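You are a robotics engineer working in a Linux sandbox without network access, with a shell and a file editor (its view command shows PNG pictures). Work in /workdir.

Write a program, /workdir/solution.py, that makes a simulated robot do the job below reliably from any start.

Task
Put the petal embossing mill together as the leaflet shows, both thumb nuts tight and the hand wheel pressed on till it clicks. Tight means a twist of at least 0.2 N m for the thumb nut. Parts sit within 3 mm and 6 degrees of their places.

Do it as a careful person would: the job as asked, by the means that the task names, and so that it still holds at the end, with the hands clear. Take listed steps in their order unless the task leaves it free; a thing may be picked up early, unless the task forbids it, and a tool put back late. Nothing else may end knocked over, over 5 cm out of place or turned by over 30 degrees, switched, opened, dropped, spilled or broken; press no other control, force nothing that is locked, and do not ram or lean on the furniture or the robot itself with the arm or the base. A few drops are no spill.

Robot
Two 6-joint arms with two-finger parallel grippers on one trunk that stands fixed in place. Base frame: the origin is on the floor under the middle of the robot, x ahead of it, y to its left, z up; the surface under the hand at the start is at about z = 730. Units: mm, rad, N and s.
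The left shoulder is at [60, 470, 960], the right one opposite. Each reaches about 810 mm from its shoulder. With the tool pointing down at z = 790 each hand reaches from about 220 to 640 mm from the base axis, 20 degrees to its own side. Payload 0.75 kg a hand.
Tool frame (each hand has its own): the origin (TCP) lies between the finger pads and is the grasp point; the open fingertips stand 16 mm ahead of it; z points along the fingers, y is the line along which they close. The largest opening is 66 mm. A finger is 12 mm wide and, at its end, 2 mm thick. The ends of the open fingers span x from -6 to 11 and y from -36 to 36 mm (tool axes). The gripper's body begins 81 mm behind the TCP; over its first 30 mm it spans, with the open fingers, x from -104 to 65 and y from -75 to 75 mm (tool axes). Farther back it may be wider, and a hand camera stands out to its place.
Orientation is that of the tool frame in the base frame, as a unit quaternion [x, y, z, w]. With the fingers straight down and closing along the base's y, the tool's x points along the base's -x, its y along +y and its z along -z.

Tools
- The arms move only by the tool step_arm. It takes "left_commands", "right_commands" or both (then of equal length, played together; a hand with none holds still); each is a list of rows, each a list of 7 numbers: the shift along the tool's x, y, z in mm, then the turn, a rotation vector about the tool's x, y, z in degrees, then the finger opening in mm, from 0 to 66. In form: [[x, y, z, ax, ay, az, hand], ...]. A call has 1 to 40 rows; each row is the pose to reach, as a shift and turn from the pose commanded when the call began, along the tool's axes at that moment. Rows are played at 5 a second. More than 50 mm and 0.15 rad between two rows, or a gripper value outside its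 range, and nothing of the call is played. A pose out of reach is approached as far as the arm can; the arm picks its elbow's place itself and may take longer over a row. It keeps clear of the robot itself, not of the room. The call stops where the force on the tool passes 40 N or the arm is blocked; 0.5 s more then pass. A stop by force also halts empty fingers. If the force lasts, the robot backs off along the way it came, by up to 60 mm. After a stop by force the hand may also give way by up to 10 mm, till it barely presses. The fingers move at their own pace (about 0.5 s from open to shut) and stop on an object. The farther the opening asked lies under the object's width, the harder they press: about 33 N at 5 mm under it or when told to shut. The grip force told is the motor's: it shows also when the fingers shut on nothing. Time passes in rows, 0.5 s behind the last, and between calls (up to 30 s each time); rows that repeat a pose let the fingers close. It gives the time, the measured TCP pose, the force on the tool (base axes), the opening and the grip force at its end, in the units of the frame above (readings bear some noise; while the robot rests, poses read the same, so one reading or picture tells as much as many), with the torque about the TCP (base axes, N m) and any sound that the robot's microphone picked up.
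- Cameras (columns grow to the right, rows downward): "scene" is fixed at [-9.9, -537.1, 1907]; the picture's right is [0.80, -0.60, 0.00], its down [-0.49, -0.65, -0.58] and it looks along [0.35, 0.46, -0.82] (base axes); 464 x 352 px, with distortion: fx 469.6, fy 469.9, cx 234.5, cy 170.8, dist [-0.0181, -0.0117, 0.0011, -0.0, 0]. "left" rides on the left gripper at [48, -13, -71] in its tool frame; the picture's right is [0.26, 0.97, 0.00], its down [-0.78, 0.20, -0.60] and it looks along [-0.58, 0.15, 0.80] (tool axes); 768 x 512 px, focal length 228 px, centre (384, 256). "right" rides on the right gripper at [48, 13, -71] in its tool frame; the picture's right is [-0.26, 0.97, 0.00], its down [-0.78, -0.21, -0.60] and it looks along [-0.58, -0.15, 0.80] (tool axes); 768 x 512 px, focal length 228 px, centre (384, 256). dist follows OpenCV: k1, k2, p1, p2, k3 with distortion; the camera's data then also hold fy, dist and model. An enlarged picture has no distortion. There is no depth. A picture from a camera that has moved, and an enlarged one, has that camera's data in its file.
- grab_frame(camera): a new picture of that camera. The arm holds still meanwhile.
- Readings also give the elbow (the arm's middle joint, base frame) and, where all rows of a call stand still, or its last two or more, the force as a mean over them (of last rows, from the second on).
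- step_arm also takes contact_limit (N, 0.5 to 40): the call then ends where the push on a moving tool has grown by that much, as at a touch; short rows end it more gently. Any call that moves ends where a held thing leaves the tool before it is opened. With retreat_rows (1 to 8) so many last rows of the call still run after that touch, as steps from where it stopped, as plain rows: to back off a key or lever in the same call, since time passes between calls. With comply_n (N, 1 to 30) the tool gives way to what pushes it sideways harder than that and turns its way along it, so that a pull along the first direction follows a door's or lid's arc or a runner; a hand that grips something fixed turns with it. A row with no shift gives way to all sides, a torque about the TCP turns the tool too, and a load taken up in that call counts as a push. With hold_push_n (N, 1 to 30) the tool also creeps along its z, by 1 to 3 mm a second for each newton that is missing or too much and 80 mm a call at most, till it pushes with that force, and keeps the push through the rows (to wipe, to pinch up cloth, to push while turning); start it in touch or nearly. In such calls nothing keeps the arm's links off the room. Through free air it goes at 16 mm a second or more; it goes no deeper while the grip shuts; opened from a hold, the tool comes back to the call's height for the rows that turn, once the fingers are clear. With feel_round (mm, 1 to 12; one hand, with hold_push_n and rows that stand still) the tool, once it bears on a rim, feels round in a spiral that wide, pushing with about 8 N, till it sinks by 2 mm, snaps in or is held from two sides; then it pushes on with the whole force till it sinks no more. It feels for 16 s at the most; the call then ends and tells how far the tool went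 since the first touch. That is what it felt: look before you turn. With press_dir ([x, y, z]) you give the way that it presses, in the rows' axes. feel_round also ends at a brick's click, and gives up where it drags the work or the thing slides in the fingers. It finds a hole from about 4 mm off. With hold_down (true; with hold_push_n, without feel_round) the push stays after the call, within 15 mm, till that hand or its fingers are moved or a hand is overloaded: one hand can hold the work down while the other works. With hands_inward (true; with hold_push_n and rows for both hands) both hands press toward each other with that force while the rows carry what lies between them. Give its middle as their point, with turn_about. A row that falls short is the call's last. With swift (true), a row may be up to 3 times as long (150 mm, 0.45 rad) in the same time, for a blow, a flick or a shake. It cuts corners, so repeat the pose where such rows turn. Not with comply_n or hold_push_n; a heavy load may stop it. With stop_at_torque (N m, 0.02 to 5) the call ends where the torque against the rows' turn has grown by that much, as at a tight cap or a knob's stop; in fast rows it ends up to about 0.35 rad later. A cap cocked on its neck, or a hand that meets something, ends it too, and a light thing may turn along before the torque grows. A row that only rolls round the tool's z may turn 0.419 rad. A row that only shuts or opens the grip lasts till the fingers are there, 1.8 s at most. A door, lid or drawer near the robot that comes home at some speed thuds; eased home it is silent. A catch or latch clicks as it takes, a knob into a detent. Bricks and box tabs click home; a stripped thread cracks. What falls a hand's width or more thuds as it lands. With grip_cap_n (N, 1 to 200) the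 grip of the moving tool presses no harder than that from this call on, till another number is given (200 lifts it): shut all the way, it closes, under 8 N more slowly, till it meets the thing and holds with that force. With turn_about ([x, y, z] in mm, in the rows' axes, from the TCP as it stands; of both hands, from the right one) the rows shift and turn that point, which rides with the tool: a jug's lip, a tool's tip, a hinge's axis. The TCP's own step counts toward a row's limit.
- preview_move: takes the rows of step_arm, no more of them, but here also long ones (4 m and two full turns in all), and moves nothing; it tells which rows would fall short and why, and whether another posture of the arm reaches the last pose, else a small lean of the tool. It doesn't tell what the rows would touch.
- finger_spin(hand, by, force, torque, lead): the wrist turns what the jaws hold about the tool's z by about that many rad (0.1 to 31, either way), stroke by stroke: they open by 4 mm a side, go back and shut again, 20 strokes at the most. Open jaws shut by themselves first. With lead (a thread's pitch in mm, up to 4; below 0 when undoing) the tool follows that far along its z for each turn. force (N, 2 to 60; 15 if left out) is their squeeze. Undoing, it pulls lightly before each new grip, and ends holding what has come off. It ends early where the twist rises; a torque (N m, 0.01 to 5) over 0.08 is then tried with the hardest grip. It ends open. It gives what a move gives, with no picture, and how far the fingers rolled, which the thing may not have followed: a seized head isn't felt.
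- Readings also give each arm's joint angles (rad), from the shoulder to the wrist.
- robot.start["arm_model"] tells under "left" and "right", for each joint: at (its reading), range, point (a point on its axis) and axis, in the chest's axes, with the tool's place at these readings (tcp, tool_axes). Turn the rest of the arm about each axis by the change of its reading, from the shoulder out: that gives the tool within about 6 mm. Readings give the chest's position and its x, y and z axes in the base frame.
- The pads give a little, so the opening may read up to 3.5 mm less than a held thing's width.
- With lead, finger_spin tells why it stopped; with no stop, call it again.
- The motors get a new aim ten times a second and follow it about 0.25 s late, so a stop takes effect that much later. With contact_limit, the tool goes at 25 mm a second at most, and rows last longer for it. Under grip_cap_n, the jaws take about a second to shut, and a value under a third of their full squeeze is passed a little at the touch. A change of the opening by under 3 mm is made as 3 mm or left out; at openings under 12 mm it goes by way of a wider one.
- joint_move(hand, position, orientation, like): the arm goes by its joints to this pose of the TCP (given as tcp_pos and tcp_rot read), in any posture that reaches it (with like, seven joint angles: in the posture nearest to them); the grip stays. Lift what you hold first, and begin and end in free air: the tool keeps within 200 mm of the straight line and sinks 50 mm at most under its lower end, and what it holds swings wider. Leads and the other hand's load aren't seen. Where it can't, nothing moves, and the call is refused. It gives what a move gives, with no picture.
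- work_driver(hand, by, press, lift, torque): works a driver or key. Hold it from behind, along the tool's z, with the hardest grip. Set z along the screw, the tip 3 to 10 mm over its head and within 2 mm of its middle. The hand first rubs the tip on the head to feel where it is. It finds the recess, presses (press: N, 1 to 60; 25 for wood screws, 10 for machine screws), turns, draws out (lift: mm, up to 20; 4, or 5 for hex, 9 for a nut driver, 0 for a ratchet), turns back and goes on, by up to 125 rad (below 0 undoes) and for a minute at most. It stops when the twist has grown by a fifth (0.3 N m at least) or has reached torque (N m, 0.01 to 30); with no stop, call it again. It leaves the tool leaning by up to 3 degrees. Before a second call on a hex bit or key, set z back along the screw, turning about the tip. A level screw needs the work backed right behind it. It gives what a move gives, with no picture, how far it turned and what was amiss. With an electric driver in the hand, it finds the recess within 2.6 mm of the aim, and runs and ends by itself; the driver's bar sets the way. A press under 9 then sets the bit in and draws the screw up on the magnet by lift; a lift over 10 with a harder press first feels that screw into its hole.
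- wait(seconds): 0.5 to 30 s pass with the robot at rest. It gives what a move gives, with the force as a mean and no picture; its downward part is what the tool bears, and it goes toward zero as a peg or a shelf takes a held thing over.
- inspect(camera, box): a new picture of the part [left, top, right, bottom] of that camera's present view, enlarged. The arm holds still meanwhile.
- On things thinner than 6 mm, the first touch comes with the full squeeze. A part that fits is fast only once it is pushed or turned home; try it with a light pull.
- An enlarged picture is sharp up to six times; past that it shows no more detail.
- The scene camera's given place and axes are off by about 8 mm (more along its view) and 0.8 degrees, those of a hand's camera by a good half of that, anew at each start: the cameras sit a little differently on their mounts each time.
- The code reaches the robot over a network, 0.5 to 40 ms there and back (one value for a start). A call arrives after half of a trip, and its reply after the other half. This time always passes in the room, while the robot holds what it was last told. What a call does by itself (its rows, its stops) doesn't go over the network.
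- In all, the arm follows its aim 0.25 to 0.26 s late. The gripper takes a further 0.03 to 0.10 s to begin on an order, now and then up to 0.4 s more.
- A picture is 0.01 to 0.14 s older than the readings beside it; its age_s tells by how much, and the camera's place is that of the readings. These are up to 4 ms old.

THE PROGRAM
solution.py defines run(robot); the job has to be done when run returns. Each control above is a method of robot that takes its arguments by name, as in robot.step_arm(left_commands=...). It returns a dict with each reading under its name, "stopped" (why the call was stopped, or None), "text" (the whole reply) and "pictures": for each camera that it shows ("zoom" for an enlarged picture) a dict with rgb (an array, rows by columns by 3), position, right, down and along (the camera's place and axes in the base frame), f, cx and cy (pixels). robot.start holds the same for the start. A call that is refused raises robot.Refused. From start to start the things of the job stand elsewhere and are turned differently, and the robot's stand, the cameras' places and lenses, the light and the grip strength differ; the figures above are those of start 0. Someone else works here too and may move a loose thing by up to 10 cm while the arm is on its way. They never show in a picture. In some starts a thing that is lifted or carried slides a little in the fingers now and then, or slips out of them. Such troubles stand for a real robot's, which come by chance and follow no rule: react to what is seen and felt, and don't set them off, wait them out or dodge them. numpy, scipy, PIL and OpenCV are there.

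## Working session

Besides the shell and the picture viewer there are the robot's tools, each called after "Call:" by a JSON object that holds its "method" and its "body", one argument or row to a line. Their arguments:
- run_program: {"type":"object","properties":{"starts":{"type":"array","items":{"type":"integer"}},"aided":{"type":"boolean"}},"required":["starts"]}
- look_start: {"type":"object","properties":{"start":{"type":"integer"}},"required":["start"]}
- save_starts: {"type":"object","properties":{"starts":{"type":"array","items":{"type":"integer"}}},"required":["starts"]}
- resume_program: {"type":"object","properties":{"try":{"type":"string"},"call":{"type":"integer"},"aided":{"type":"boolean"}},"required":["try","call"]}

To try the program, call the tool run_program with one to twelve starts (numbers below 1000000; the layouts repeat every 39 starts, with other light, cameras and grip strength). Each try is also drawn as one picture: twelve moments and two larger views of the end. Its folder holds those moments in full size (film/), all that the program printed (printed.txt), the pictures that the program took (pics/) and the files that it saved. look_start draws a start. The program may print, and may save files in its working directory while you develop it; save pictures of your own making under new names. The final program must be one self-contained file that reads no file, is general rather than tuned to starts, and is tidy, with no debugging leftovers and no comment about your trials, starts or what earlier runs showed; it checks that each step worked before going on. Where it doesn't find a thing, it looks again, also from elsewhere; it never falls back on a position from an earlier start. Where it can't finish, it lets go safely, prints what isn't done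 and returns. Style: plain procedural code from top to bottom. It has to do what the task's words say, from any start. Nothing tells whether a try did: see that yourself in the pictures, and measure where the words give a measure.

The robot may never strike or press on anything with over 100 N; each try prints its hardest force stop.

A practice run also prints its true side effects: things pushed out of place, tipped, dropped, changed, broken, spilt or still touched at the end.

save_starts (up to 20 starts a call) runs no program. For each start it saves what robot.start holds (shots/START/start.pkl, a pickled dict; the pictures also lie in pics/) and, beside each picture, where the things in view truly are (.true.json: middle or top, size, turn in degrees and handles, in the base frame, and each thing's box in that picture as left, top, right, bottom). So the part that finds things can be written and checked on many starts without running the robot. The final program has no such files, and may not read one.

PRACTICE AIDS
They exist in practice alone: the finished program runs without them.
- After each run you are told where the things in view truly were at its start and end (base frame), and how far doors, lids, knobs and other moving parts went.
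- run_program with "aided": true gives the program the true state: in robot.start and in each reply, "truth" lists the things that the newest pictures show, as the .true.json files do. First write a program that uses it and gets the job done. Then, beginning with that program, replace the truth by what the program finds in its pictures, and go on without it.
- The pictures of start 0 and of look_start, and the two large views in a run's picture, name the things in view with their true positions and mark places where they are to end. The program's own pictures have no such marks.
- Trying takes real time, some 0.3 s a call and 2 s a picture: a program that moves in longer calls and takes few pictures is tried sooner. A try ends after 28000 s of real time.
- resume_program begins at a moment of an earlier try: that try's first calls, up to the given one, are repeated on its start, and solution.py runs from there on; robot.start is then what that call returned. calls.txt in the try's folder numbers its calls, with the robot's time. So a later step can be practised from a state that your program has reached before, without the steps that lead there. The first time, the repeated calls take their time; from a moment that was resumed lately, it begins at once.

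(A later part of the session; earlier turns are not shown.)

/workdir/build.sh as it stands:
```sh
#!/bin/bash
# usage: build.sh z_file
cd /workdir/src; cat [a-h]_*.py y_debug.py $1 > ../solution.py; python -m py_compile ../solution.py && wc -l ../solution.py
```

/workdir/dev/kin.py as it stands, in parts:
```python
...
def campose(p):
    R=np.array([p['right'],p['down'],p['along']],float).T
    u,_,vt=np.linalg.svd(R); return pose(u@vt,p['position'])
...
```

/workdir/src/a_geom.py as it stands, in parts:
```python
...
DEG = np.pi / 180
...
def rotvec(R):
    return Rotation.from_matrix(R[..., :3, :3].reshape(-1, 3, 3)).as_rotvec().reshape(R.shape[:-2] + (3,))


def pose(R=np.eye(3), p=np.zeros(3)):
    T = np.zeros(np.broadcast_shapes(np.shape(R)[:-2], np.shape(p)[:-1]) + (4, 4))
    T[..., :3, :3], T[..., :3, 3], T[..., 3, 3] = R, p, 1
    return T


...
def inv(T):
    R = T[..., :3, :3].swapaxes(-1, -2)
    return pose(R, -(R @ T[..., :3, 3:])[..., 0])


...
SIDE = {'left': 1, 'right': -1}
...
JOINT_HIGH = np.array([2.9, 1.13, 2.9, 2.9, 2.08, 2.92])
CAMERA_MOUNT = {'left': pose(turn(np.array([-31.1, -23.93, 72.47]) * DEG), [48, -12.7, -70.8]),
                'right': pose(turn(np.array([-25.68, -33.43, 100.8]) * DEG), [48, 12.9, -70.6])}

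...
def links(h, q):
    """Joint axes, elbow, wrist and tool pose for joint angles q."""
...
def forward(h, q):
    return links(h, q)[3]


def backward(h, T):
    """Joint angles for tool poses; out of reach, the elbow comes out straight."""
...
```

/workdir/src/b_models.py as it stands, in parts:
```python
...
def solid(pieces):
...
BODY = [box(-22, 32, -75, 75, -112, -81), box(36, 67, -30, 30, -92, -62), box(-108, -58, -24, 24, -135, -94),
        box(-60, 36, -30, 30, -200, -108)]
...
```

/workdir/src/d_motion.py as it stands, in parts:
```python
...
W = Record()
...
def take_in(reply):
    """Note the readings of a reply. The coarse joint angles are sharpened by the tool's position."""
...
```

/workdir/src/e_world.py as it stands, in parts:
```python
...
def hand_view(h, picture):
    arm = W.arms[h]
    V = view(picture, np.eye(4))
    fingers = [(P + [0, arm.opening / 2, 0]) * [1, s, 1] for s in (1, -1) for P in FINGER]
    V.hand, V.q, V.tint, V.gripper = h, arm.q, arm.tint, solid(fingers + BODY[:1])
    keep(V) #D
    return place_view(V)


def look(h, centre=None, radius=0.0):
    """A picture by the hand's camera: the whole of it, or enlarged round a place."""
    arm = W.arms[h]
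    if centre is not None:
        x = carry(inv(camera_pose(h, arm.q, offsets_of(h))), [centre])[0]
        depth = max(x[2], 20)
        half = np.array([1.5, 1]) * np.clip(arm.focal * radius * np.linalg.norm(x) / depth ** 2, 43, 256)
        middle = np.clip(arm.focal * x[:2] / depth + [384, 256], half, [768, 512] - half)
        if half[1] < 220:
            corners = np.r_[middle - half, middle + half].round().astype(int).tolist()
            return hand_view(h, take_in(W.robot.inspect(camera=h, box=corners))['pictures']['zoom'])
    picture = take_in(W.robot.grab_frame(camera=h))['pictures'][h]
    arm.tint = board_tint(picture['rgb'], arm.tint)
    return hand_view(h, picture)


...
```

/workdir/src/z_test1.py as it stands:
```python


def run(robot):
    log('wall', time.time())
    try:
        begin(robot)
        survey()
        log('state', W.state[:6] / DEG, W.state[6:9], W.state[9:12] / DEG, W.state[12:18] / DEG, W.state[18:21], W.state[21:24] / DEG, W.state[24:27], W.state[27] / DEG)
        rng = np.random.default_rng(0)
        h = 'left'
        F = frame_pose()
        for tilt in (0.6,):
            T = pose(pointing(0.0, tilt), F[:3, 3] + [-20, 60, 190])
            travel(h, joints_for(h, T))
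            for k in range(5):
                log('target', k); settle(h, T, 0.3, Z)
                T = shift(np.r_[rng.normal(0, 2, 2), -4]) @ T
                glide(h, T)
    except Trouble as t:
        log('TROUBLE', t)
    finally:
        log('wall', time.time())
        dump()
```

Call:
{"method": "run_program", "body": {
  "starts": [0,4,9]
}}

```text
start 0: the program crashed; ended at 10 s after 5 calls; force stops 0; side effects: none; picture: runs/006_start0/film.png
truly, at the start (base frame, mm): rubber roller middle [440.0, 310.0, 763.0], turned 104.0 degrees; brass vein roller middle [440.0, -260.0, 763.0], turned -170.0 degrees; bearing block middle [331.0, 202.0, 739.0], turned -74.0 degrees; pressure block middle [541.0, 391.0, 747.0], turned -86.0 degrees; bearing block middle [381.0, -34.0, 755.0], turned 42.0 degrees; pressure block middle [642.0, -72.0, 747.0], turned 106.0 degrees; bridge plate middle [620.0, 300.0, 753.0], turned -90.0 degrees; feed table middle [394.0, 43.0, 761.0], turned -158.0 degrees; thumb nut middle [521.0, 307.0, 746.0], turned 137.0 degrees; thumb nut middle [371.0, -276.0, 746.0], turned -31.0 degrees; hand wheel middle [600.0, -306.0, 773.0], turned 90.0 degrees; mill frame middle [546.0, 30.0, 806.0], turned -90.0 degrees; purple craft board middle [530.0, 30.0, 751.0], turned -90.0 degrees
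truly, at the end (base frame, mm): rubber roller middle [440.0, 310.0, 763.0], turned 104.0 degrees; brass vein roller middle [440.0, -260.0, 763.0], turned -170.0 degrees; bearing block middle [331.0, 202.0, 739.0], turned -74.0 degrees; pressure block middle [541.0, 391.0, 747.0], turned -86.0 degrees; bearing block middle [381.0, -34.0, 755.0], turned 42.0 degrees; pressure block middle [642.0, -72.0, 747.0], turned 106.0 degrees; bridge plate middle [620.0, 300.0, 753.0], turned -90.0 degrees; feed table middle [394.0, 43.0, 761.0], turned -158.0 degrees; thumb nut middle [521.0, 307.0, 746.0], turned 137.0 degrees; thumb nut middle [371.0, -276.0, 746.0], turned -31.0 degrees; hand wheel middle [600.0, -306.0, 773.0], turned 90.0 degrees; mill frame middle [546.0, 30.0, 806.0], turned -90.0 degrees; purple craft board middle [530.0, 30.0, 751.0], turned -90.0 degrees; embossing mill leaflet middle [841.0, 93.0, 863.0], turned -87.0 degrees
Traceback (most recent call last):
  File "solution.py", line 1172, in run
    survey()
    ~~~~~~^^
  File "solution.py", line 1121, in survey
    wide.append(look(go_and_see(centre, 270, tried, [h])))
                ~~~~^^^^^^^^^^^^^^^^^^^^^^^^^^^^^^^^^^^^^
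  File "solution.py", line 825, in look
    picture = take_in(W.robot.grab_frame(camera=h))['pictures'][h]
              ~~~~~~~^^^^^^^^^^^^^^^^^^^^^^^^^^^^^^
  File "solution.py", line 654, in take_in
    q = np.delete(reply[h + '_joint angles'], 2)
                  ~~~~~^^^^^^^^^^^^^^^^^^^^^
KeyError: 'left_joint angles'

start 4: the program crashed; ended at 9 s after 5 calls; force stops 0; side effects: none; picture: runs/006_start4/film.png
truly, at the start (base frame, mm): rubber roller middle [290.0, 460.0, 763.0], turned 140.0 degrees; brass vein roller middle [290.0, -110.0, 763.0], turned 179.0 degrees; bearing block middle [526.0, 237.0, 755.0], turned 0.0 degrees; pressure block middle [190.0, 175.0, 739.0], turned 139.0 degrees; bearing block middle [287.0, 191.0, 755.0], turned -123.0 degrees; pressure block middle [350.0, -114.0, 747.0], turned 93.0 degrees; bridge plate middle [470.0, 450.0, 753.0], turned -90.0 degrees; feed table middle [505.0, -59.0, 761.0], turned 178.0 degrees; thumb nut middle [525.0, 174.0, 746.0], turned -45.0 degrees; thumb nut middle [366.0, 296.0, 746.0], turned -71.0 degrees; hand wheel middle [450.0, -156.0, 773.0], turned 90.0 degrees; mill frame middle [396.0, 180.0, 806.0], turned -90.0 degrees; purple craft board middle [380.0, 180.0, 751.0], turned -90.0 degrees; embossing mill leaflet middle [699.0, 97.0, 863.0], turned -97.0 degrees
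truly, at the end (base frame, mm): rubber roller middle [290.0, 460.0, 763.0], turned 140.0 degrees; brass vein roller middle [290.0, -110.0, 763.0], turned 179.0 degrees; bearing block middle [526.0, 237.0, 755.0], turned 0.0 degrees; pressure block middle [190.0, 175.0, 739.0], turned 139.0 degrees; bearing block middle [287.0, 191.0, 755.0], turned -123.0 degrees; pressure block middle [350.0, -114.0, 747.0], turned 93.0 degrees; bridge plate middle [470.0, 450.0, 753.0], turned -90.0 degrees; feed table middle [505.0, -59.0, 761.0], turned 178.0 degrees; thumb nut middle [525.0, 174.0, 746.0], turned -45.0 degrees; thumb nut middle [366.0, 296.0, 746.0], turned -71.0 degrees; hand wheel middle [450.0, -156.0, 773.0], turned 90.0 degrees; mill frame middle [396.0, 180.0, 806.0], turned -90.0 degrees; purple craft board middle [380.0, 180.0, 751.0], turned -90.0 degrees; embossing mill leaflet middle [699.0, 97.0, 863.0], turned -97.0 degrees
Traceback (most recent call last):
  File "solution.py", line 1172, in run
    survey()
    ~~~~~~^^
  File "solution.py", line 1121, in survey
    wide.append(look(go_and_see(centre, 270, tried, [h])))
                ~~~~^^^^^^^^^^^^^^^^^^^^^^^^^^^^^^^^^^^^^
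  File "solution.py", line 825, in look
    picture = take_in(W.robot.grab_frame(camera=h))['pictures'][h]
              ~~~~~~~^^^^^^^^^^^^^^^^^^^^^^^^^^^^^^
  File "solution.py", line 654, in take_in
    q = np.delete(reply[h + '_joint angles'], 2)
                  ~~~~~^^^^^^^^^^^^^^^^^^^^^
KeyError: 'left_joint angles'

start 9: the program crashed; ended at 9 s after 5 calls; force stops 0; side effects: none; picture: runs/006_start9/film.png
truly, at the start (base frame, mm): rubber roller middle [340.0, 310.0, 763.0], turned 133.0 degrees; brass vein roller middle [340.0, -260.0, 763.0], turned 179.0 degrees; bearing block middle [278.0, 31.0, 755.0], turned 55.0 degrees; pressure block middle [586.0, 162.0, 747.0], turned -1.0 degrees; bearing block middle [490.0, 185.0, 755.0], turned -168.0 degrees; pressure block middle [347.0, 54.0, 747.0], turned 105.0 degrees; bridge plate middle [520.0, 300.0, 753.0], turned -90.0 degrees; feed table middle [542.0, -126.0, 761.0], turned 126.0 degrees; thumb nut middle [293.0, 191.0, 746.0], turned 139.0 degrees; thumb nut middle [575.0, -238.0, 746.0], turned -167.0 degrees; hand wheel middle [500.0, -306.0, 773.0], turned 90.0 degrees; mill frame middle [446.0, 30.0, 806.0], turned -90.0 degrees; purple craft board middle [430.0, 30.0, 751.0], turned -90.0 degrees
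truly, at the end (base frame, mm): rubber roller middle [340.0, 310.0, 763.0], turned 133.0 degrees; brass vein roller middle [340.0, -260.0, 763.0], turned 179.0 degrees; bearing block middle [278.0, 31.0, 755.0], turned 55.0 degrees; pressure block middle [586.0, 162.0, 747.0], turned -1.0 degrees; bearing block middle [490.0, 185.0, 755.0], turned -168.0 degrees; pressure block middle [347.0, 54.0, 747.0], turned 105.0 degrees; bridge plate middle [520.0, 300.0, 753.0], turned -90.0 degrees; feed table middle [542.0, -126.0, 761.0], turned 126.0 degrees; thumb nut middle [293.0, 191.0, 746.0], turned 139.0 degrees; thumb nut middle [575.0, -238.0, 746.0], turned -167.0 degrees; hand wheel middle [500.0, -306.0, 773.0], turned 90.0 degrees; mill frame middle [446.0, 30.0, 806.0], turned -90.0 degrees; purple craft board middle [430.0, 30.0, 751.0], turned -90.0 degrees; embossing mill leaflet middle [748.0, -54.0, 863.0], turned -88.0 degrees
Traceback (most recent call last):
  File "solution.py", line 1172, in run
    survey()
    ~~~~~~^^
  File "solution.py", line 1121, in survey
    wide.append(look(go_and_see(centre, 270, tried, [h])))
                ~~~~^^^^^^^^^^^^^^^^^^^^^^^^^^^^^^^^^^^^^
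  File "solution.py", line 825, in look
    picture = take_in(W.robot.grab_frame(camera=h))['pictures'][h]
              ~~~~~~~^^^^^^^^^^^^^^^^^^^^^^^^^^^^^^
  File "solution.py", line 654, in take_in
    q = np.delete(reply[h + '_joint angles'], 2)
                  ~~~~~^^^^^^^^^^^^^^^^^^^^^
KeyError: 'left_joint angles'
```

```bash
cd /workdir; wc -l src/*.py; cat runs/006_start*/log.txt | grep wall; cat > /tmp/t.py <<'E'
import pickle,sys; sys.path.insert(0,'dev'); sys.path.insert(0,'src')
import kin
from a_geom import *
np.set_printoptions(precision=3,suppress=True,linewidth=200)
for h in SIDE:
    A=[];B=[];C=[]
    for s in range(20):
        S=pickle.load(open(f'shots/{s}/start.pkl','rb')); m=S['arm_model'][h]
        q=np.delete(m['at'],2); T=forward(h,q); ax,e,w,_=links(h,q)
        U=pose(np.array(m['tool_axes']).T,np.array(m['tcp'])+[0,0,960])
        D=inv(T)@U; A.append(np.r_[D[:3,3],rotvec(D)/DEG,e-m['point'][3]-[0,0,960],w-m['point'][5]-[0,0,960]])
        M=inv(T)@kin.campose(S['pictures'][h]); B.append(np.r_[M[:3,3],rotvec(M)/DEG])
        M=inv(U)@kin.campose(S['pictures'][h]); C.append(np.r_[M[:3,3],rotvec(M)/DEG])
    for Q in (A,B,C): print(h,np.mean(Q,0),np.std(Q,0))
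E
python /tmp/t.py
```

```text
  139 src/a_geom.py
  239 src/b_models.py
  179 src/c_vision.py
  232 src/d_motion.py
  354 src/e_world.py
   22 src/y_debug.py
   23 src/z_test1.py
 1188 total
[   0.0     0] wall 1798272683.15
[  10.2    16] wall 1798272698.91
[   0.0     0] wall 1798272683.17
[   9.0    15] wall 1798272697.84
[   0.0     0] wall 1798272683.26
[   9.0    15] wall 1798272698.45
left [ 0.285  0.205 -0.002 -0.001 -0.046 -0.046  0.362 -0.204 -0.057  0.359 -0.199 -0.055] [0.066 0.095 0.07  0.004 0.005 0.004 0.045 0.091 0.066 0.07  0.096 0.073]
left [ 48.237 -12.43  -70.777 -31.183 -23.996  72.361] [0.319 0.355 0.26  0.044 0.062 0.056]
left [ 47.907 -12.596 -70.813 -31.145 -23.973  72.416] [0.328 0.307 0.233 0.045 0.063 0.057]
right [ 0.128 -0.295 -0.201  0.    -0.046  0.045  0.205  0.306 -0.252  0.202  0.31  -0.249] [0.051 0.042 0.068 0.005 0.003 0.003 0.06  0.049 0.079 0.052 0.048 0.083]
right [ 48.075  12.791 -70.72  -25.705 -33.419 100.809] [0.572 0.482 0.117 0.05  0.066 0.052]
right [ 47.903  13.048 -70.557 -25.673 -33.372 100.773] [0.558 0.487 0.11  0.051 0.067 0.052]
```

```bash
cd /workdir; python - <<'E'
s=open('src/e_world.py').read()
s=s.replace("take_in(W.robot.inspect(camera=h, box=corners))['pictures']","W.robot.inspect(camera=h, box=corners)['pictures']")
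s=s.replace("take_in(W.robot.grab_frame(camera=h))['pictures']","W.robot.grab_frame(camera=h)['pictures']")
s=s.replace("""    V.hand, V.q, V.tint, V.gripper = h, arm.q, arm.tint, solid(fingers + BODY[:1])
""","""    as_read = pose(np.array([picture[k] for k in ('right', 'down', 'along')]).T, picture['position'])
    V.hand, V.tint, V.gripper = h, arm.tint, solid(fingers + BODY[:1])
    V.q = backward(h, as_read @ inv(CAMERA_MOUNT[h]))
""")
open('src/e_world.py','w').write(s)
s=open('src/a_geom.py').read()
s=s.replace("[-31.1, -23.93, 72.47]) * DEG), [48, -12.7, -70.8]","[-31.16, -23.98, 72.4]) * DEG), [48.0, -12.6, -70.8]").replace("[-25.68, -33.43, 100.8]) * DEG), [48, 12.9, -70.6]","[-25.69, -33.39, 100.79]) * DEG), [48.0, 12.9, -70.6]")
open('src/a_geom.py','w').write(s)
E
./build.sh z_test1.py
```

```text
1190 ../solution.py
```

Call:
{"method": "run_program", "body": {
  "starts": [0,4,9]
}}

```text
start 0: the program ran to its end; ended at 158 s after 84 calls; force stops 0; side effects: none; picture: runs/007_start0/film.png
truly, at the start (base frame, mm): rubber roller middle [440.0, 310.0, 763.0], turned 104.0 degrees; brass vein roller middle [440.0, -260.0, 763.0], turned -170.0 degrees; bearing block middle [331.0, 202.0, 739.0], turned -74.0 degrees; pressure block middle [541.0, 391.0, 747.0], turned -86.0 degrees; bearing block middle [381.0, -34.0, 755.0], turned 42.0 degrees; pressure block middle [642.0, -72.0, 747.0], turned 106.0 degrees; bridge plate middle [620.0, 300.0, 753.0], turned -90.0 degrees; feed table middle [394.0, 43.0, 761.0], turned -158.0 degrees; thumb nut middle [521.0, 307.0, 746.0], turned 137.0 degrees; thumb nut middle [371.0, -276.0, 746.0], turned -31.0 degrees; hand wheel middle [600.0, -306.0, 773.0], turned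 90.0 degrees; mill frame middle [546.0, 30.0, 806.0], turned -90.0 degrees; purple craft board middle [530.0, 30.0, 751.0], turned -90.0 degrees
truly, at the end (base frame, mm): rubber roller middle [440.0, 310.0, 763.0], turned 104.0 degrees; brass vein roller middle [440.0, -260.0, 763.0], turned -170.0 degrees; bearing block middle [331.0, 202.0, 739.0], turned -74.0 degrees; pressure block middle [541.0, 391.0, 747.0], turned -86.0 degrees; bearing block middle [381.0, -34.0, 755.0], turned 42.0 degrees; pressure block middle [642.0, -72.0, 747.0], turned 106.0 degrees; bridge plate middle [620.0, 300.0, 753.0], turned -90.0 degrees; feed table middle [394.0, 43.0, 761.0], turned -158.0 degrees; thumb nut middle [521.0, 307.0, 746.0], turned 137.0 degrees; thumb nut middle [371.0, -276.0, 746.0], turned -31.0 degrees; hand wheel middle [600.0, -306.0, 773.0], turned 90.0 degrees; mill frame middle [546.0, 30.0, 806.0], turned -90.0 degrees; purple craft board middle [530.0, 30.0, 751.0], turned -90.0 degrees; embossing mill leaflet middle [841.0, 93.0, 863.0], turned -87.0 degrees; teal painting shirt middle [622.0, -729.0, 762.0], its own corners (two of the hem, then the upper outer ends) [[701.0, -725.0, 731.0], [629.0, -733.0, 731.0], [573.0, -631.0, 731.0], [677.0, -806.0, 731.0]], the middle of its top edge [538.0, -707.0, 735.0], 20% lying open

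start 4: the program ran to its end; ended at 143 s after 82 calls; force stops 0; side effects: none; picture: runs/007_start4/film.png
truly, at the start (base frame, mm): rubber roller middle [290.0, 460.0, 763.0], turned 140.0 degrees; brass vein roller middle [290.0, -110.0, 763.0], turned 179.0 degrees; bearing block middle [526.0, 237.0, 755.0], turned 0.0 degrees; pressure block middle [190.0, 175.0, 739.0], turned 139.0 degrees; bearing block middle [287.0, 191.0, 755.0], turned -123.0 degrees; pressure block middle [350.0, -114.0, 747.0], turned 93.0 degrees; bridge plate middle [470.0, 450.0, 753.0], turned -90.0 degrees; feed table middle [505.0, -59.0, 761.0], turned 178.0 degrees; thumb nut middle [525.0, 174.0, 746.0], turned -45.0 degrees; thumb nut middle [366.0, 296.0, 746.0], turned -71.0 degrees; hand wheel middle [450.0, -156.0, 773.0], turned 90.0 degrees; mill frame middle [396.0, 180.0, 806.0], turned -90.0 degrees; purple craft board middle [380.0, 180.0, 751.0], turned -90.0 degrees; embossing mill leaflet middle [699.0, 97.0, 863.0], turned -97.0 degrees
truly, at the end (base frame, mm): rubber roller middle [290.0, 460.0, 763.0], turned 140.0 degrees; brass vein roller middle [290.0, -110.0, 763.0], turned 179.0 degrees; bearing block middle [526.0, 237.0, 755.0], turned 0.0 degrees; bearing block middle [287.0, 191.0, 755.0], turned -123.0 degrees; pressure block middle [350.0, -114.0, 747.0], turned 93.0 degrees; bridge plate middle [470.0, 450.0, 753.0], turned -90.0 degrees; feed table middle [505.0, -59.0, 761.0], turned 178.0 degrees; thumb nut middle [525.0, 174.0, 746.0], turned -45.0 degrees; thumb nut middle [366.0, 296.0, 746.0], turned -71.0 degrees; hand wheel middle [450.0, -156.0, 773.0], turned 90.0 degrees; mill frame middle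 [396.0, 180.0, 806.0], turned -90.0 degrees; purple craft board middle [380.0, 180.0, 751.0], turned -90.0 degrees; teal painting shirt middle [472.0, -579.0, 762.0], its own corners (two of the hem, then the upper outer ends) [[551.0, -575.0, 731.0], [479.0, -583.0, 731.0], [423.0, -481.0, 731.0], [527.0, -656.0, 731.0]], the middle of its top edge [388.0, -557.0, 735.0], 20% lying open; embossing mill leaflet middle [699.0, 97.0, 863.0], turned -97.0 degrees

start 9: the program ran to its end; ended at 119 s after 74 calls; force stops 0; side effects: none; picture: runs/007_start9/film.png
truly, at the start (base frame, mm): rubber roller middle [340.0, 310.0, 763.0], turned 133.0 degrees; brass vein roller middle [340.0, -260.0, 763.0], turned 179.0 degrees; bearing block middle [278.0, 31.0, 755.0], turned 55.0 degrees; pressure block middle [586.0, 162.0, 747.0], turned -1.0 degrees; bearing block middle [490.0, 185.0, 755.0], turned -168.0 degrees; pressure block middle [347.0, 54.0, 747.0], turned 105.0 degrees; bridge plate middle [520.0, 300.0, 753.0], turned -90.0 degrees; feed table middle [542.0, -126.0, 761.0], turned 126.0 degrees; thumb nut middle [293.0, 191.0, 746.0], turned 139.0 degrees; thumb nut middle [575.0, -238.0, 746.0], turned -167.0 degrees; hand wheel middle [500.0, -306.0, 773.0], turned 90.0 degrees; mill frame middle [446.0, 30.0, 806.0], turned -90.0 degrees; purple craft board middle [430.0, 30.0, 751.0], turned -90.0 degrees
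truly, at the end (base frame, mm): rubber roller middle [340.0, 310.0, 763.0], turned 133.0 degrees; brass vein roller middle [340.0, -260.0, 763.0], turned 179.0 degrees; bearing block middle [278.0, 31.0, 755.0], turned 55.0 degrees; pressure block middle [586.0, 162.0, 747.0], turned -1.0 degrees; bearing block middle [490.0, 185.0, 755.0], turned -168.0 degrees; pressure block middle [347.0, 54.0, 747.0], turned 105.0 degrees; bridge plate middle [520.0, 300.0, 753.0], turned -90.0 degrees; feed table middle [542.0, -126.0, 761.0], turned 126.0 degrees; thumb nut middle [293.0, 191.0, 746.0], turned 139.0 degrees; thumb nut middle [575.0, -238.0, 746.0], turned -167.0 degrees; hand wheel middle [500.0, -306.0, 773.0], turned 90.0 degrees; mill frame middle [446.0, 30.0, 806.0], turned -90.0 degrees; purple craft board middle [430.0, 30.0, 751.0], turned -90.0 degrees; embossing mill leaflet middle [748.0, -54.0, 863.0], turned -88.0 degrees; teal painting shirt middle [522.0, -729.0, 762.0], its own corners (two of the hem, then the upper outer ends) [[601.0, -725.0, 731.0], [529.0, -733.0, 731.0], [473.0, -631.0, 731.0], [577.0, -806.0, 731.0]], the middle of its top edge [438.0, -707.0, 735.0], 20% lying open
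```

```bash
cd /workdir && ls && cat build.sh && wc -l src/* && cat src/a_geom.py src/b_models.py
```

```text
__pycache__
build.sh
dev
pics
runs
shots
solution.py
src
start0
#!/bin/bash
# usage: build.sh z_file
cd /workdir/src; cat [a-h]_*.py y_debug.py $1 > ../solution.py; python -m py_compile ../solution.py && wc -l ../solution.py
  139 src/a_geom.py
  239 src/b_models.py
  179 src/c_vision.py
  232 src/d_motion.py
  356 src/e_world.py
   22 src/y_debug.py
   23 src/z_test1.py
 1190 total
"""Assembles the petal embossing mill with two arms, guided by the hand cameras.

Every part has an edge model that is fitted to the pictures. The frame serves as the
calibration target for the arms, a grasp search finds a way from where a part lies to
its seat, and the last millimetres are steered by seeing part and frame in one picture.
Mill coordinates: origin on the board under the rollers, x away from the feed socket,
y along the rollers away from the hand wheel. Units: mm, rad, N.
"""
from types import SimpleNamespace as Record

import cv2
import numpy as np
from scipy.spatial import ConvexHull
from scipy.spatial.transform import Rotation

DEG = np.pi / 180
X, Y, Z = np.eye(3)


class Trouble(Exception):
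    """A step did not go as planned."""


# ---------------------------------------------------------------- poses

def unit(v):
    return np.asarray(v, float) / np.linalg.norm(v, axis=-1, keepdims=True)


def turn(v):
    """Rotation matrices from rotation vectors."""
    v = np.asarray(v, float)
    return Rotation.from_rotvec(v.reshape(-1, 3)).as_matrix().reshape(v.shape + (3,))


def rotvec(R):
    return Rotation.from_matrix(R[..., :3, :3].reshape(-1, 3, 3)).as_rotvec().reshape(R.shape[:-2] + (3,))


def pose(R=np.eye(3), p=np.zeros(3)):
    T = np.zeros(np.broadcast_shapes(np.shape(R)[:-2], np.shape(p)[:-1]) + (4, 4))
    T[..., :3, :3], T[..., :3, 3], T[..., 3, 3] = R, p, 1
    return T


def shift(p):
    return pose(p=p)


def spin(v):
    return pose(turn(v))


def inv(T):
    R = T[..., :3, :3].swapaxes(-1, -2)
    return pose(R, -(R @ T[..., :3, 3:])[..., 0])


def carry(T, points):
    return np.asarray(points, float) @ T[..., :3, :3].swapaxes(-1, -2) + T[..., None, :3, 3]


def nudge(T, d, centre):
    """T turned by d[3:] about a centre and shifted by d[:3]."""
    R = turn(d[3:])
    return pose(R, centre - R @ centre + d[:3]) @ T


def gap(A, B):
    """The shift and turn that lead from pose A to pose B, in the axes they are given in."""
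    return np.r_[B[:3, 3] - A[:3, 3], rotvec(B[:3, :3] @ A[:3, :3].T)]


def between(A, B, s):
    d, s = gap(A, B), np.asarray(s, float)[..., None]
    return pose(turn(s * d[3:]) @ A[:3, :3], A[:3, 3] + s * d[:3])


def align(a, b):
    """The shortest turn from direction a to direction b."""
    c = np.cross(a, b)
    return turn(c / (np.linalg.norm(c) + 1e-12) * np.arctan2(np.linalg.norm(c), a @ b))


def pointing(yaw, tilt=0.0, roll=0.0):
    """Tool axes with the fingers down, leaning by tilt toward the compass direction yaw."""
    return turn(np.multiply.outer(yaw, Z)) @ turn(np.multiply.outer(np.pi - tilt, Y)) @ turn(np.multiply.outer(roll, Z))


# ---------------------------------------------------------------- arm kinematics

SIDE = {'left': 1, 'right': -1}
UPPER, FORE, HAND, KINK = 305.9, 300.0, 199.7, 0.1974
JOINT_LOW = np.array([-2.9, -1.7, 0.56, -2.9, 0.2, -2.92])
JOINT_HIGH = np.array([2.9, 1.13, 2.9, 2.9, 2.08, 2.92])
CAMERA_MOUNT = {'left': pose(turn(np.array([-31.16, -23.98, 72.4]) * DEG), [48.0, -12.6, -70.8]),
                'right': pose(turn(np.array([-25.69, -33.39, 100.79]) * DEG), [48.0, 12.9, -70.6])}


def shoulder(h):
    return np.array([60.0, 470.0 * SIDE[h], 960.0])


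def links(h, q):
    """Joint axes, elbow, wrist and tool pose for joint angles q."""
    s, q = SIDE[h], np.moveaxis(np.asarray(q, float), -1, 0)[..., None]
    waist = turn(-s * q[0] * Z)
    upper = waist @ turn((q[1] + KINK) * Y)
    fore = upper @ turn((q[2] - KINK) * Y) @ turn(-s * q[3] * Z)
    tool = fore @ turn(q[4] * Y) @ turn(-s * q[5] * Z)
    elbow = shoulder(h) + UPPER * upper[..., 2]
    wrist = elbow + FORE * fore[..., 2]
    axes = np.stack([-s * waist[..., 2], waist[..., 1], waist[..., 1], -s * fore[..., 2], fore[..., 1], -s * tool[..., 2]], -2)
    return axes, elbow, wrist, pose(tool, wrist + HAND * tool[..., 2])


def forward(h, q):
    return links(h, q)[3]


def backward(h, T):
    """Joint angles for tool poses; out of reach, the elbow comes out straight."""
    s = SIDE[h]
    w = T[..., :3, 3] - HAND * T[..., :3, 2] - shoulder(h)
    bend = np.arccos(np.clip(((w * w).sum(-1) - UPPER ** 2 - FORE ** 2) / (2 * UPPER * FORE), -1, 1))
    azimuth = np.arctan2(w[..., 1], w[..., 0])
    lean = np.arctan2(np.hypot(w[..., 0], w[..., 1]), w[..., 2]) - np.arctan2(FORE * np.sin(bend), UPPER + FORE * np.cos(bend))
    M = turn(np.multiply.outer(-lean - bend, Y)) @ turn(np.multiply.outer(-azimuth, Z)) @ T[..., :3, :3]
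    return np.stack([-s * azimuth, lean - KINK, bend + KINK, -s * np.arctan2(M[..., 1, 2], M[..., 0, 2]),
                     np.arccos(np.clip(M[..., 2, 2], -1, 1)), -s * np.arctan2(M[..., 2, 1], -M[..., 2, 0])], -1)


def weight_torques(h, q, load=0.0):
    """Torques (N m) that the arm's weight and a load (kg) put on the joints."""
    axes, elbow, wrist, T = links(h, q)
    base = shoulder(h) + 0 * elbow
    pivots = np.stack([base, base, elbow, elbow, wrist, wrist], -2)
    masses = [(0.8, (base + elbow) / 2, 2), (0.9, (elbow + wrist) / 2, 3), (1.0, wrist + 80 * T[..., :3, 2], 6), (load, T[..., :3, 3], 6)]
    return sum(-0.00981 * m * np.cross(axes, at[..., None, :] - pivots)[..., 2] * (np.arange(6) < n) for m, at, n in masses)


# ---------------------------------------------------------------- shapes, built from convex pieces

def box(x0, x1, y0, y1, z0, z1):
    return np.array([[x, y, z] for x in (x0, x1) for y in (y0, y1) for z in (z0, z1)], float)


def ring(r, z, n=32, x=0.0, y=0.0):
    a = np.arange(n) * 2 * np.pi / n
    return np.c_[x + r * np.cos(a), y + r * np.sin(a), np.full(n, float(z))]


def lathe(profile, n=32, x=0.0, y=0.0):
    return np.vstack([ring(r, z, n, x, y) for r, z in profile])


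def prism(outline, axis, a, b):
    return np.vstack([np.insert(np.array(outline, float), axis, v, axis=1) for v in (a, b)])


def along_y(points):
    return points[:, [0, 2, 1]]


def distance(model, points):
    """How far points lie outside a shape; below zero inside it."""
    return np.maximum.reduceat(points @ model.planes[:, :3].T + model.planes[:, 3], model.first, axis=1).min(1)


def solid(pieces):
    planes = [np.unique(ConvexHull(P).equations.round(5), axis=0) for P in pieces]
    corners = np.vstack(pieces)
    low, high = corners.min(0), corners.max(0)
    return Record(pieces=pieces, planes=np.vstack(planes), first=np.cumsum([0] + [len(p) for p in planes[:-1]]),
                  corners=corners, low=low, high=high, centre=(low + high) / 2,
                  radius=np.linalg.norm(corners - (low + high) / 2, axis=1).max())


def shape(pieces, holes=(), step=1.5):
    """A solid with samples along its edges. Shallow edges count only where they form the outline."""
    model, rows = solid(pieces), []
    for P in pieces:
        hull = ConvexHull(P)
        for i, neighbours in enumerate(hull.neighbors):
            for corner, j in enumerate(neighbours):
                n1, n2 = hull.equations[i, :3], hull.equations[j, :3]
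                a, b = P[np.delete(hull.simplices[i], corner)]
                length = np.linalg.norm(b - a)
                if j > i and n1 @ n2 < 0.9999 and length > 0.3:
                    n = max(1, round(length / step))
                    rest = np.r_[(b - a) / length, n1, n2, n1 @ n2 > np.cos(20 * DEG), length / n]
                    rows.append(np.c_[a + np.outer((np.arange(n) + 0.5) / n, b - a), np.tile(rest, (n, 1))])
    E = np.vstack(rows)
    u, v = E[:, 6:9], np.cross(E[:, 3:6], E[:, 6:9])
    inside = sum(distance(model, E[:, :3] + 0.12 * (np.cos(a) * u + np.sin(a) * v)) < 0
                 for a in (np.arange(24) + 0.5) * np.pi / 12)
    E = E[(inside < 23) & ((inside != 12) | (E[:, 12] > 0))]
    for rim, normal in holes:
        chord = rim - np.roll(rim, 1, 0)
        rest = np.tile(np.r_[normal, normal, 0], (len(rim), 1))
        E = np.vstack([E, np.c_[rim - chord / 2, unit(chord), rest, np.linalg.norm(chord, axis=1)]])
    model.at, model.tangent, model.n1, model.n2 = E[:, :3], E[:, 3:6], E[:, 6:9], E[:, 9:12]
    model.shallow, model.length = E[:, 12] > 0, E[:, 13]
    model.skin = model.at[np.unique(np.round(model.at / 6), axis=0, return_index=True)[1]]
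    return model


CHEEK_Y, STUD_X, CHEEK_TOP, STUD_TOP = 62.2, 19.0, 114.1, 133.0


def frame_shape():
    arc = np.arange(0, 91, 15) * DEG
    corner = np.array([[np.cos(u) * np.cos(v), np.sin(u) * np.cos(v), np.sin(v)] for u in arc[::6] for v in arc])
    pieces = [np.vstack([[-14, 0, 6.85] + s * ([61.4, 73.4, 4.25] + 2.6 * corner) for s in box(-1, 1, -1, 1, -1, 1)])]
    for s in (1, -1):
        y0, y1 = s * (CHEEK_Y - 6), s * (CHEEK_Y + 6)
        pieces.append(box(-28, 28, y0, y1, 13.7, 50.9))
        for u in (1, -1):
            pieces.append(box(u * 5.4, u * 28, y0, y1, 50.9, 62.4))
            pieces.append(np.vstack([box(u * 10.05, u * 28, y0, y1, 62.4, 111),
                                     box(u * 12, u * 28, y0 + s * 1.45, y1 - s * 1.45, CHEEK_TOP, CHEEK_TOP)]))
        pieces.append(lathe([(2.9, CHEEK_TOP), (2.9, STUD_TOP - 0.8), (2.1, STUD_TOP)], 24, s * STUD_X, s * CHEEK_Y))
        wall = np.array([[0, 13.7], [0, 57.9], [-0.2, 57.9], [-4.06, 55.7], [-4.06, 13.7]])
        pieces.append(prism((wall + [8.35, 0]) * [s, 1] - [56.2, 0], 1, -14.45, 14.45))
        pieces.append(prism((wall + [14.45, 0]) * [s, 1], 0, -64.55, -47.85))
    return shape(pieces, step=2)


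def block_shape(height, notch=None):
    pieces = [prism([[s * 9.55, 0], [s * 9.55, height], [s * 6.4, height], [s * 6.4, 2.5], [s * 7.9, 0]], 0, u * 9.7, u * 14.1)
              for s in (1, -1) for u in (1, -1)]
    pieces.append(box(-9.7, 9.7, -9.55, 9.55, 0, notch or height))
    if notch:
        pieces += [prism([[u * 9.7, notch], [u * 5.38, notch], [u * 5.38, height - 2], [u * 6.9, height], [u * 9.7, height]],
                         1, -9.55, 9.55) for u in (1, -1)]
    return shape(pieces, step=1)


def roller_shape(radius, bevel, collar, long_end=None):
    pieces = [lathe([(radius - bevel, -35), (radius, -35 + bevel), (radius, 35 - bevel), (radius - bevel, 35)], 36)]
    for s, end in ((1, 73), (-1, long_end or 73)):
        pieces.append(lathe([(8, s * 35), (8, s * (collar - 0.5)), (7.5, s * collar)], 24))
        pieces.append(lathe([(5, s * collar), (5, s * (end - 1)), (4, s * end)], 24))
    if long_end:
        pieces.append(lathe([(7, -74), (7, -77)], 24))
    return shape([along_y(P) for P in pieces], step=2)


def nut_shape():
    return shape([lathe([(12.6, 5), (13.2, 5.6), (13.2, 14.4), (12.6, 15)]), lathe([(7, 0), (7, 5)])],
                 [(ring(3.35, 15, 24), Z), (ring(3.35, 0, 24), -Z)], step=1)


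def wheel_shape():
    return shape([along_y(lathe([(25.3, -31), (27.1, -29), (27.1, -18.2), (25.3, -16.2)], 48)),
                  along_y(lathe([(10, -16.2), (10, -0.8), (9.2, 0)]))], [(along_y(ring(r, 0, 24)), Y) for r in (6.8,)])


def feed_shape():
    return shape([box(-25.3, 25.3, -29, 29, 29.3, 33.9), box(-4.15, 4.15, -10, 10, 0, 29.3)]
                 + [box(-25.3, 25.3, s * 27.6, s * 29, 33.9, 42.4) for s in (1, -1)])


def bridge_shape():
    return shape([box(-28, 28, -76, 76, 0, 8)],
                 [(ring(4, z, 24, s * STUD_X, s * CHEEK_Y), n) for s in (1, -1) for z, n in ((8, Z), (0, -Z))], step=2)


# ---------------------------------------------------------------- the gripper, in tool axes

PAD = np.array([3.5, 0, 9.0])
FINGER = [np.array([[-0.7, 0, 14.1], [9.3, 0, 14.4], [-0.7, 1.6, 14.1], [9.3, 1.6, 14.4],
                    [-20, 5.4, -40], [19.9, 5.4, -40], [-20, 25.8, -40], [19.9, 25.8, -40]]),
          box(-21, 31, 5.4, 27, -81, -40)]
BODY = [box(-22, 32, -75, 75, -112, -81), box(36, 67, -30, 30, -92, -62), box(-108, -58, -24, 24, -135, -94),
        box(-60, 36, -30, 30, -200, -108)]


def finger_shape(opening, pieces=1):
    return shape([(P + [0, opening / 2 - 0.1, 0]) * [1, s, 1] for s in (1, -1) for P in FINGER[:pieces]], step=1.2)


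def surface(corners, step):
    """Points spread over a piece whose eight corners are given as two rectangles."""
    counts = [int(np.ceil(np.abs(corners[k::2 * k] - corners[::2 * k]).max() / step)) + 1 for k in (4, 2, 1)]
    grid = np.stack(np.meshgrid(*[np.linspace(0, 1, n) for n in counts]), -1).reshape(-1, 3)
    grid = grid[((grid == 0) | (grid == 1)).any(1)]
    weights = np.prod([np.where(box(0, 1, 0, 1, 0, 1)[:, k], grid[:, k:k + 1], 1 - grid[:, k:k + 1]) for k in range(3)], 0)
    return weights @ corners


def finger_slice(z0, z1):
    ends = [FINGER[0][:4] + (FINGER[0][4:] - FINGER[0][:4]) * (14.2 - z) / 54.2 for z in (z0, z1)]
    return np.vstack(ends)


FINGER_SKIN = np.vstack([surface(finger_slice(15.5, -8), 4), surface(finger_slice(-13, -40), 9), surface(FINGER[1], 14)])
BODY_SKIN = np.vstack([surface(P, 21) for P in BODY])


def hand_skin(opening):
    """Points on the hand, and the room that each of them should have to spare."""
    finger = FINGER_SKIN + [0, opening / 2, 0]
    points = np.vstack([finger, finger * [1, -1, 1], BODY_SKIN])
    return points, np.interp(points[:, 2], [-85, -40, 0], [7, 2.5, 0])


# ---------------------------------------------------------------- the parts

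def turns_about(axis, n):
    return spin(np.outer(np.arange(n) * 2 * np.pi / n, axis))


def grasps(model, pinches):
    """Tool poses in the part's axes for pinches (point, closing axis, width, cost), from all sides."""
    poses, widths, costs = [], [], []
    for point, axis, width, cost in pinches:
        for way in (axis, -axis):
            across = np.roll(axis, 1)
            G = pose(np.c_[np.cross(way, across), way, across], point) @ turns_about(Y, 48) @ shift(-PAD)
            points, spare = hand_skin(width + 5)
            room = (distance(model, carry(G, points).reshape(-1, 3)).reshape(len(G), -1) - spare).min(1)
            G = G[room > 1]
            poses.append(G)
            widths += [width] * len(G)
            costs += [cost] * len(G)
    return np.concatenate(poses), np.array(widths), np.array(costs, float)


def resting(model, downs):
    """Poses in which the part lies on the plane z = 0, one for each face nearest to the given directions."""
    faces = ConvexHull(model.corners).equations
    chosen = [faces[np.argmax(faces[:, :3] @ unit(d))] for d in downs]
    poses = [pose(align(f[:3] + 1e-7 * X, -Z), [0, 0, -f[3]]) for f in chosen]
    return np.array([shift(-carry(T, [model.centre])[0] * [1, 1, 0]) @ T for T in poses])


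def kind(name, model, colours, same, downs, pinches, entry, way=-Z, lifted=0.0, mass=0.03):
    """What is known of a part: its looks, the turns that leave it the same, how it lies and how it is held.

    It goes into its seat along way, starting entry mm before it. On its holder it lies lifted mm high.
    """
    G, widths, costs = grasps(model, pinches)
    return Record(name=name, model=model, colours=colours, same=same, rests=resting(model, downs), grasps=G,
                  widths=widths, costs=costs, entry=entry, way=way, lifted=lifted, mass=mass)


def part_kinds():
    half = turns_about(Z, 2)
    round_y = turns_about(Y, 24)
    roller_pinches = [([0, y, 0], X, 33.2, abs(y) / 12) for y in (0, -12, 12)]
    sides = [-Z, Y, X, Z]
    kinds = [
        kind('rubber roller', roller_shape(16.7, 1, 55, 92), ('dark', 'pale'), round_y, [-Z], roller_pinches, 62, lifted=7, mass=0.15),
        kind('bearing block', block_shape(33, 22.4), ('pale',), half, sides,
             [([0, 0, 16], Y, 19.1, 0), ([0, 0, 17], X, 28.2, 0.6), ([0, 0, 25], X, 28.2, 0.7)], 52),
        kind('brass roller', roller_shape(16.4, 0.3, 51.7), ('gold', 'pale'), np.concatenate([round_y, half[1] @ round_y]),
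             [-Z], roller_pinches, 30, lifted=7, mass=0.3),
        kind('pressure block', block_shape(16), ('red',), half, sides,
             [([0, 0, 12.5], Y, 19.1, 0), ([0, 0, 10], X, 28.2, 0.6), ([0, 0, 8], Y, 19.1, 0.8)], 19),
        kind('bridge plate', bridge_shape(), ('pale',), half, [-Z], [([0, y, 4.5], X, 56, abs(y) / 15) for y in (0, -15, 15)],
             19, lifted=10, mass=0.15),
        kind('thumb nut', nut_shape(), ('gold',), turns_about(Z, 24), [-Z, Z, X], [([0, 0, 11], Y, 26.2, 0)], 0, mass=0.05),
        kind('hand wheel', wheel_shape(), ('dark',), round_y, [-Z, -Y, Y - 0.9 * Z],
             [([0, -23.6, 0], X, 54.4, 0), ([0, -23.6, 20], Y, 14.8, 0.8)], 16, way=Y, lifted=7, mass=0.08),
        kind('feed table', feed_shape(), ('pale',), half, [-Z, X - 0.7 * Z, Y - 0.7 * Z, Z],
             [([x, 0, 36], Y, 58, abs(x) / 20) for x in (0, -10)] + [([0, 0, 33], X, 50.6, 0.8)], 30, mass=0.08)]
    return {k.name: k for k in kinds}


SEATS = [('rubber roller', [0, 0, 55.9]),
         ('bearing block', [0, CHEEK_Y, 62.4]), ('bearing block', [0, -CHEEK_Y, 62.4]),
         ('brass roller', [0, 0, 89.8]),
         ('pressure block', [0, CHEEK_Y, 95.4]), ('pressure block', [0, -CHEEK_Y, 95.4]),
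         ('bridge plate', [0, 0, CHEEK_TOP]),
         ('thumb nut', [STUD_X, CHEEK_Y, CHEEK_TOP + 8]), ('thumb nut', [-STUD_X, -CHEEK_Y, CHEEK_TOP + 8]),
         ('hand wheel', [0, -77, 55.9]),
         ('feed table', [-56.2, 0, 28.6])]
```

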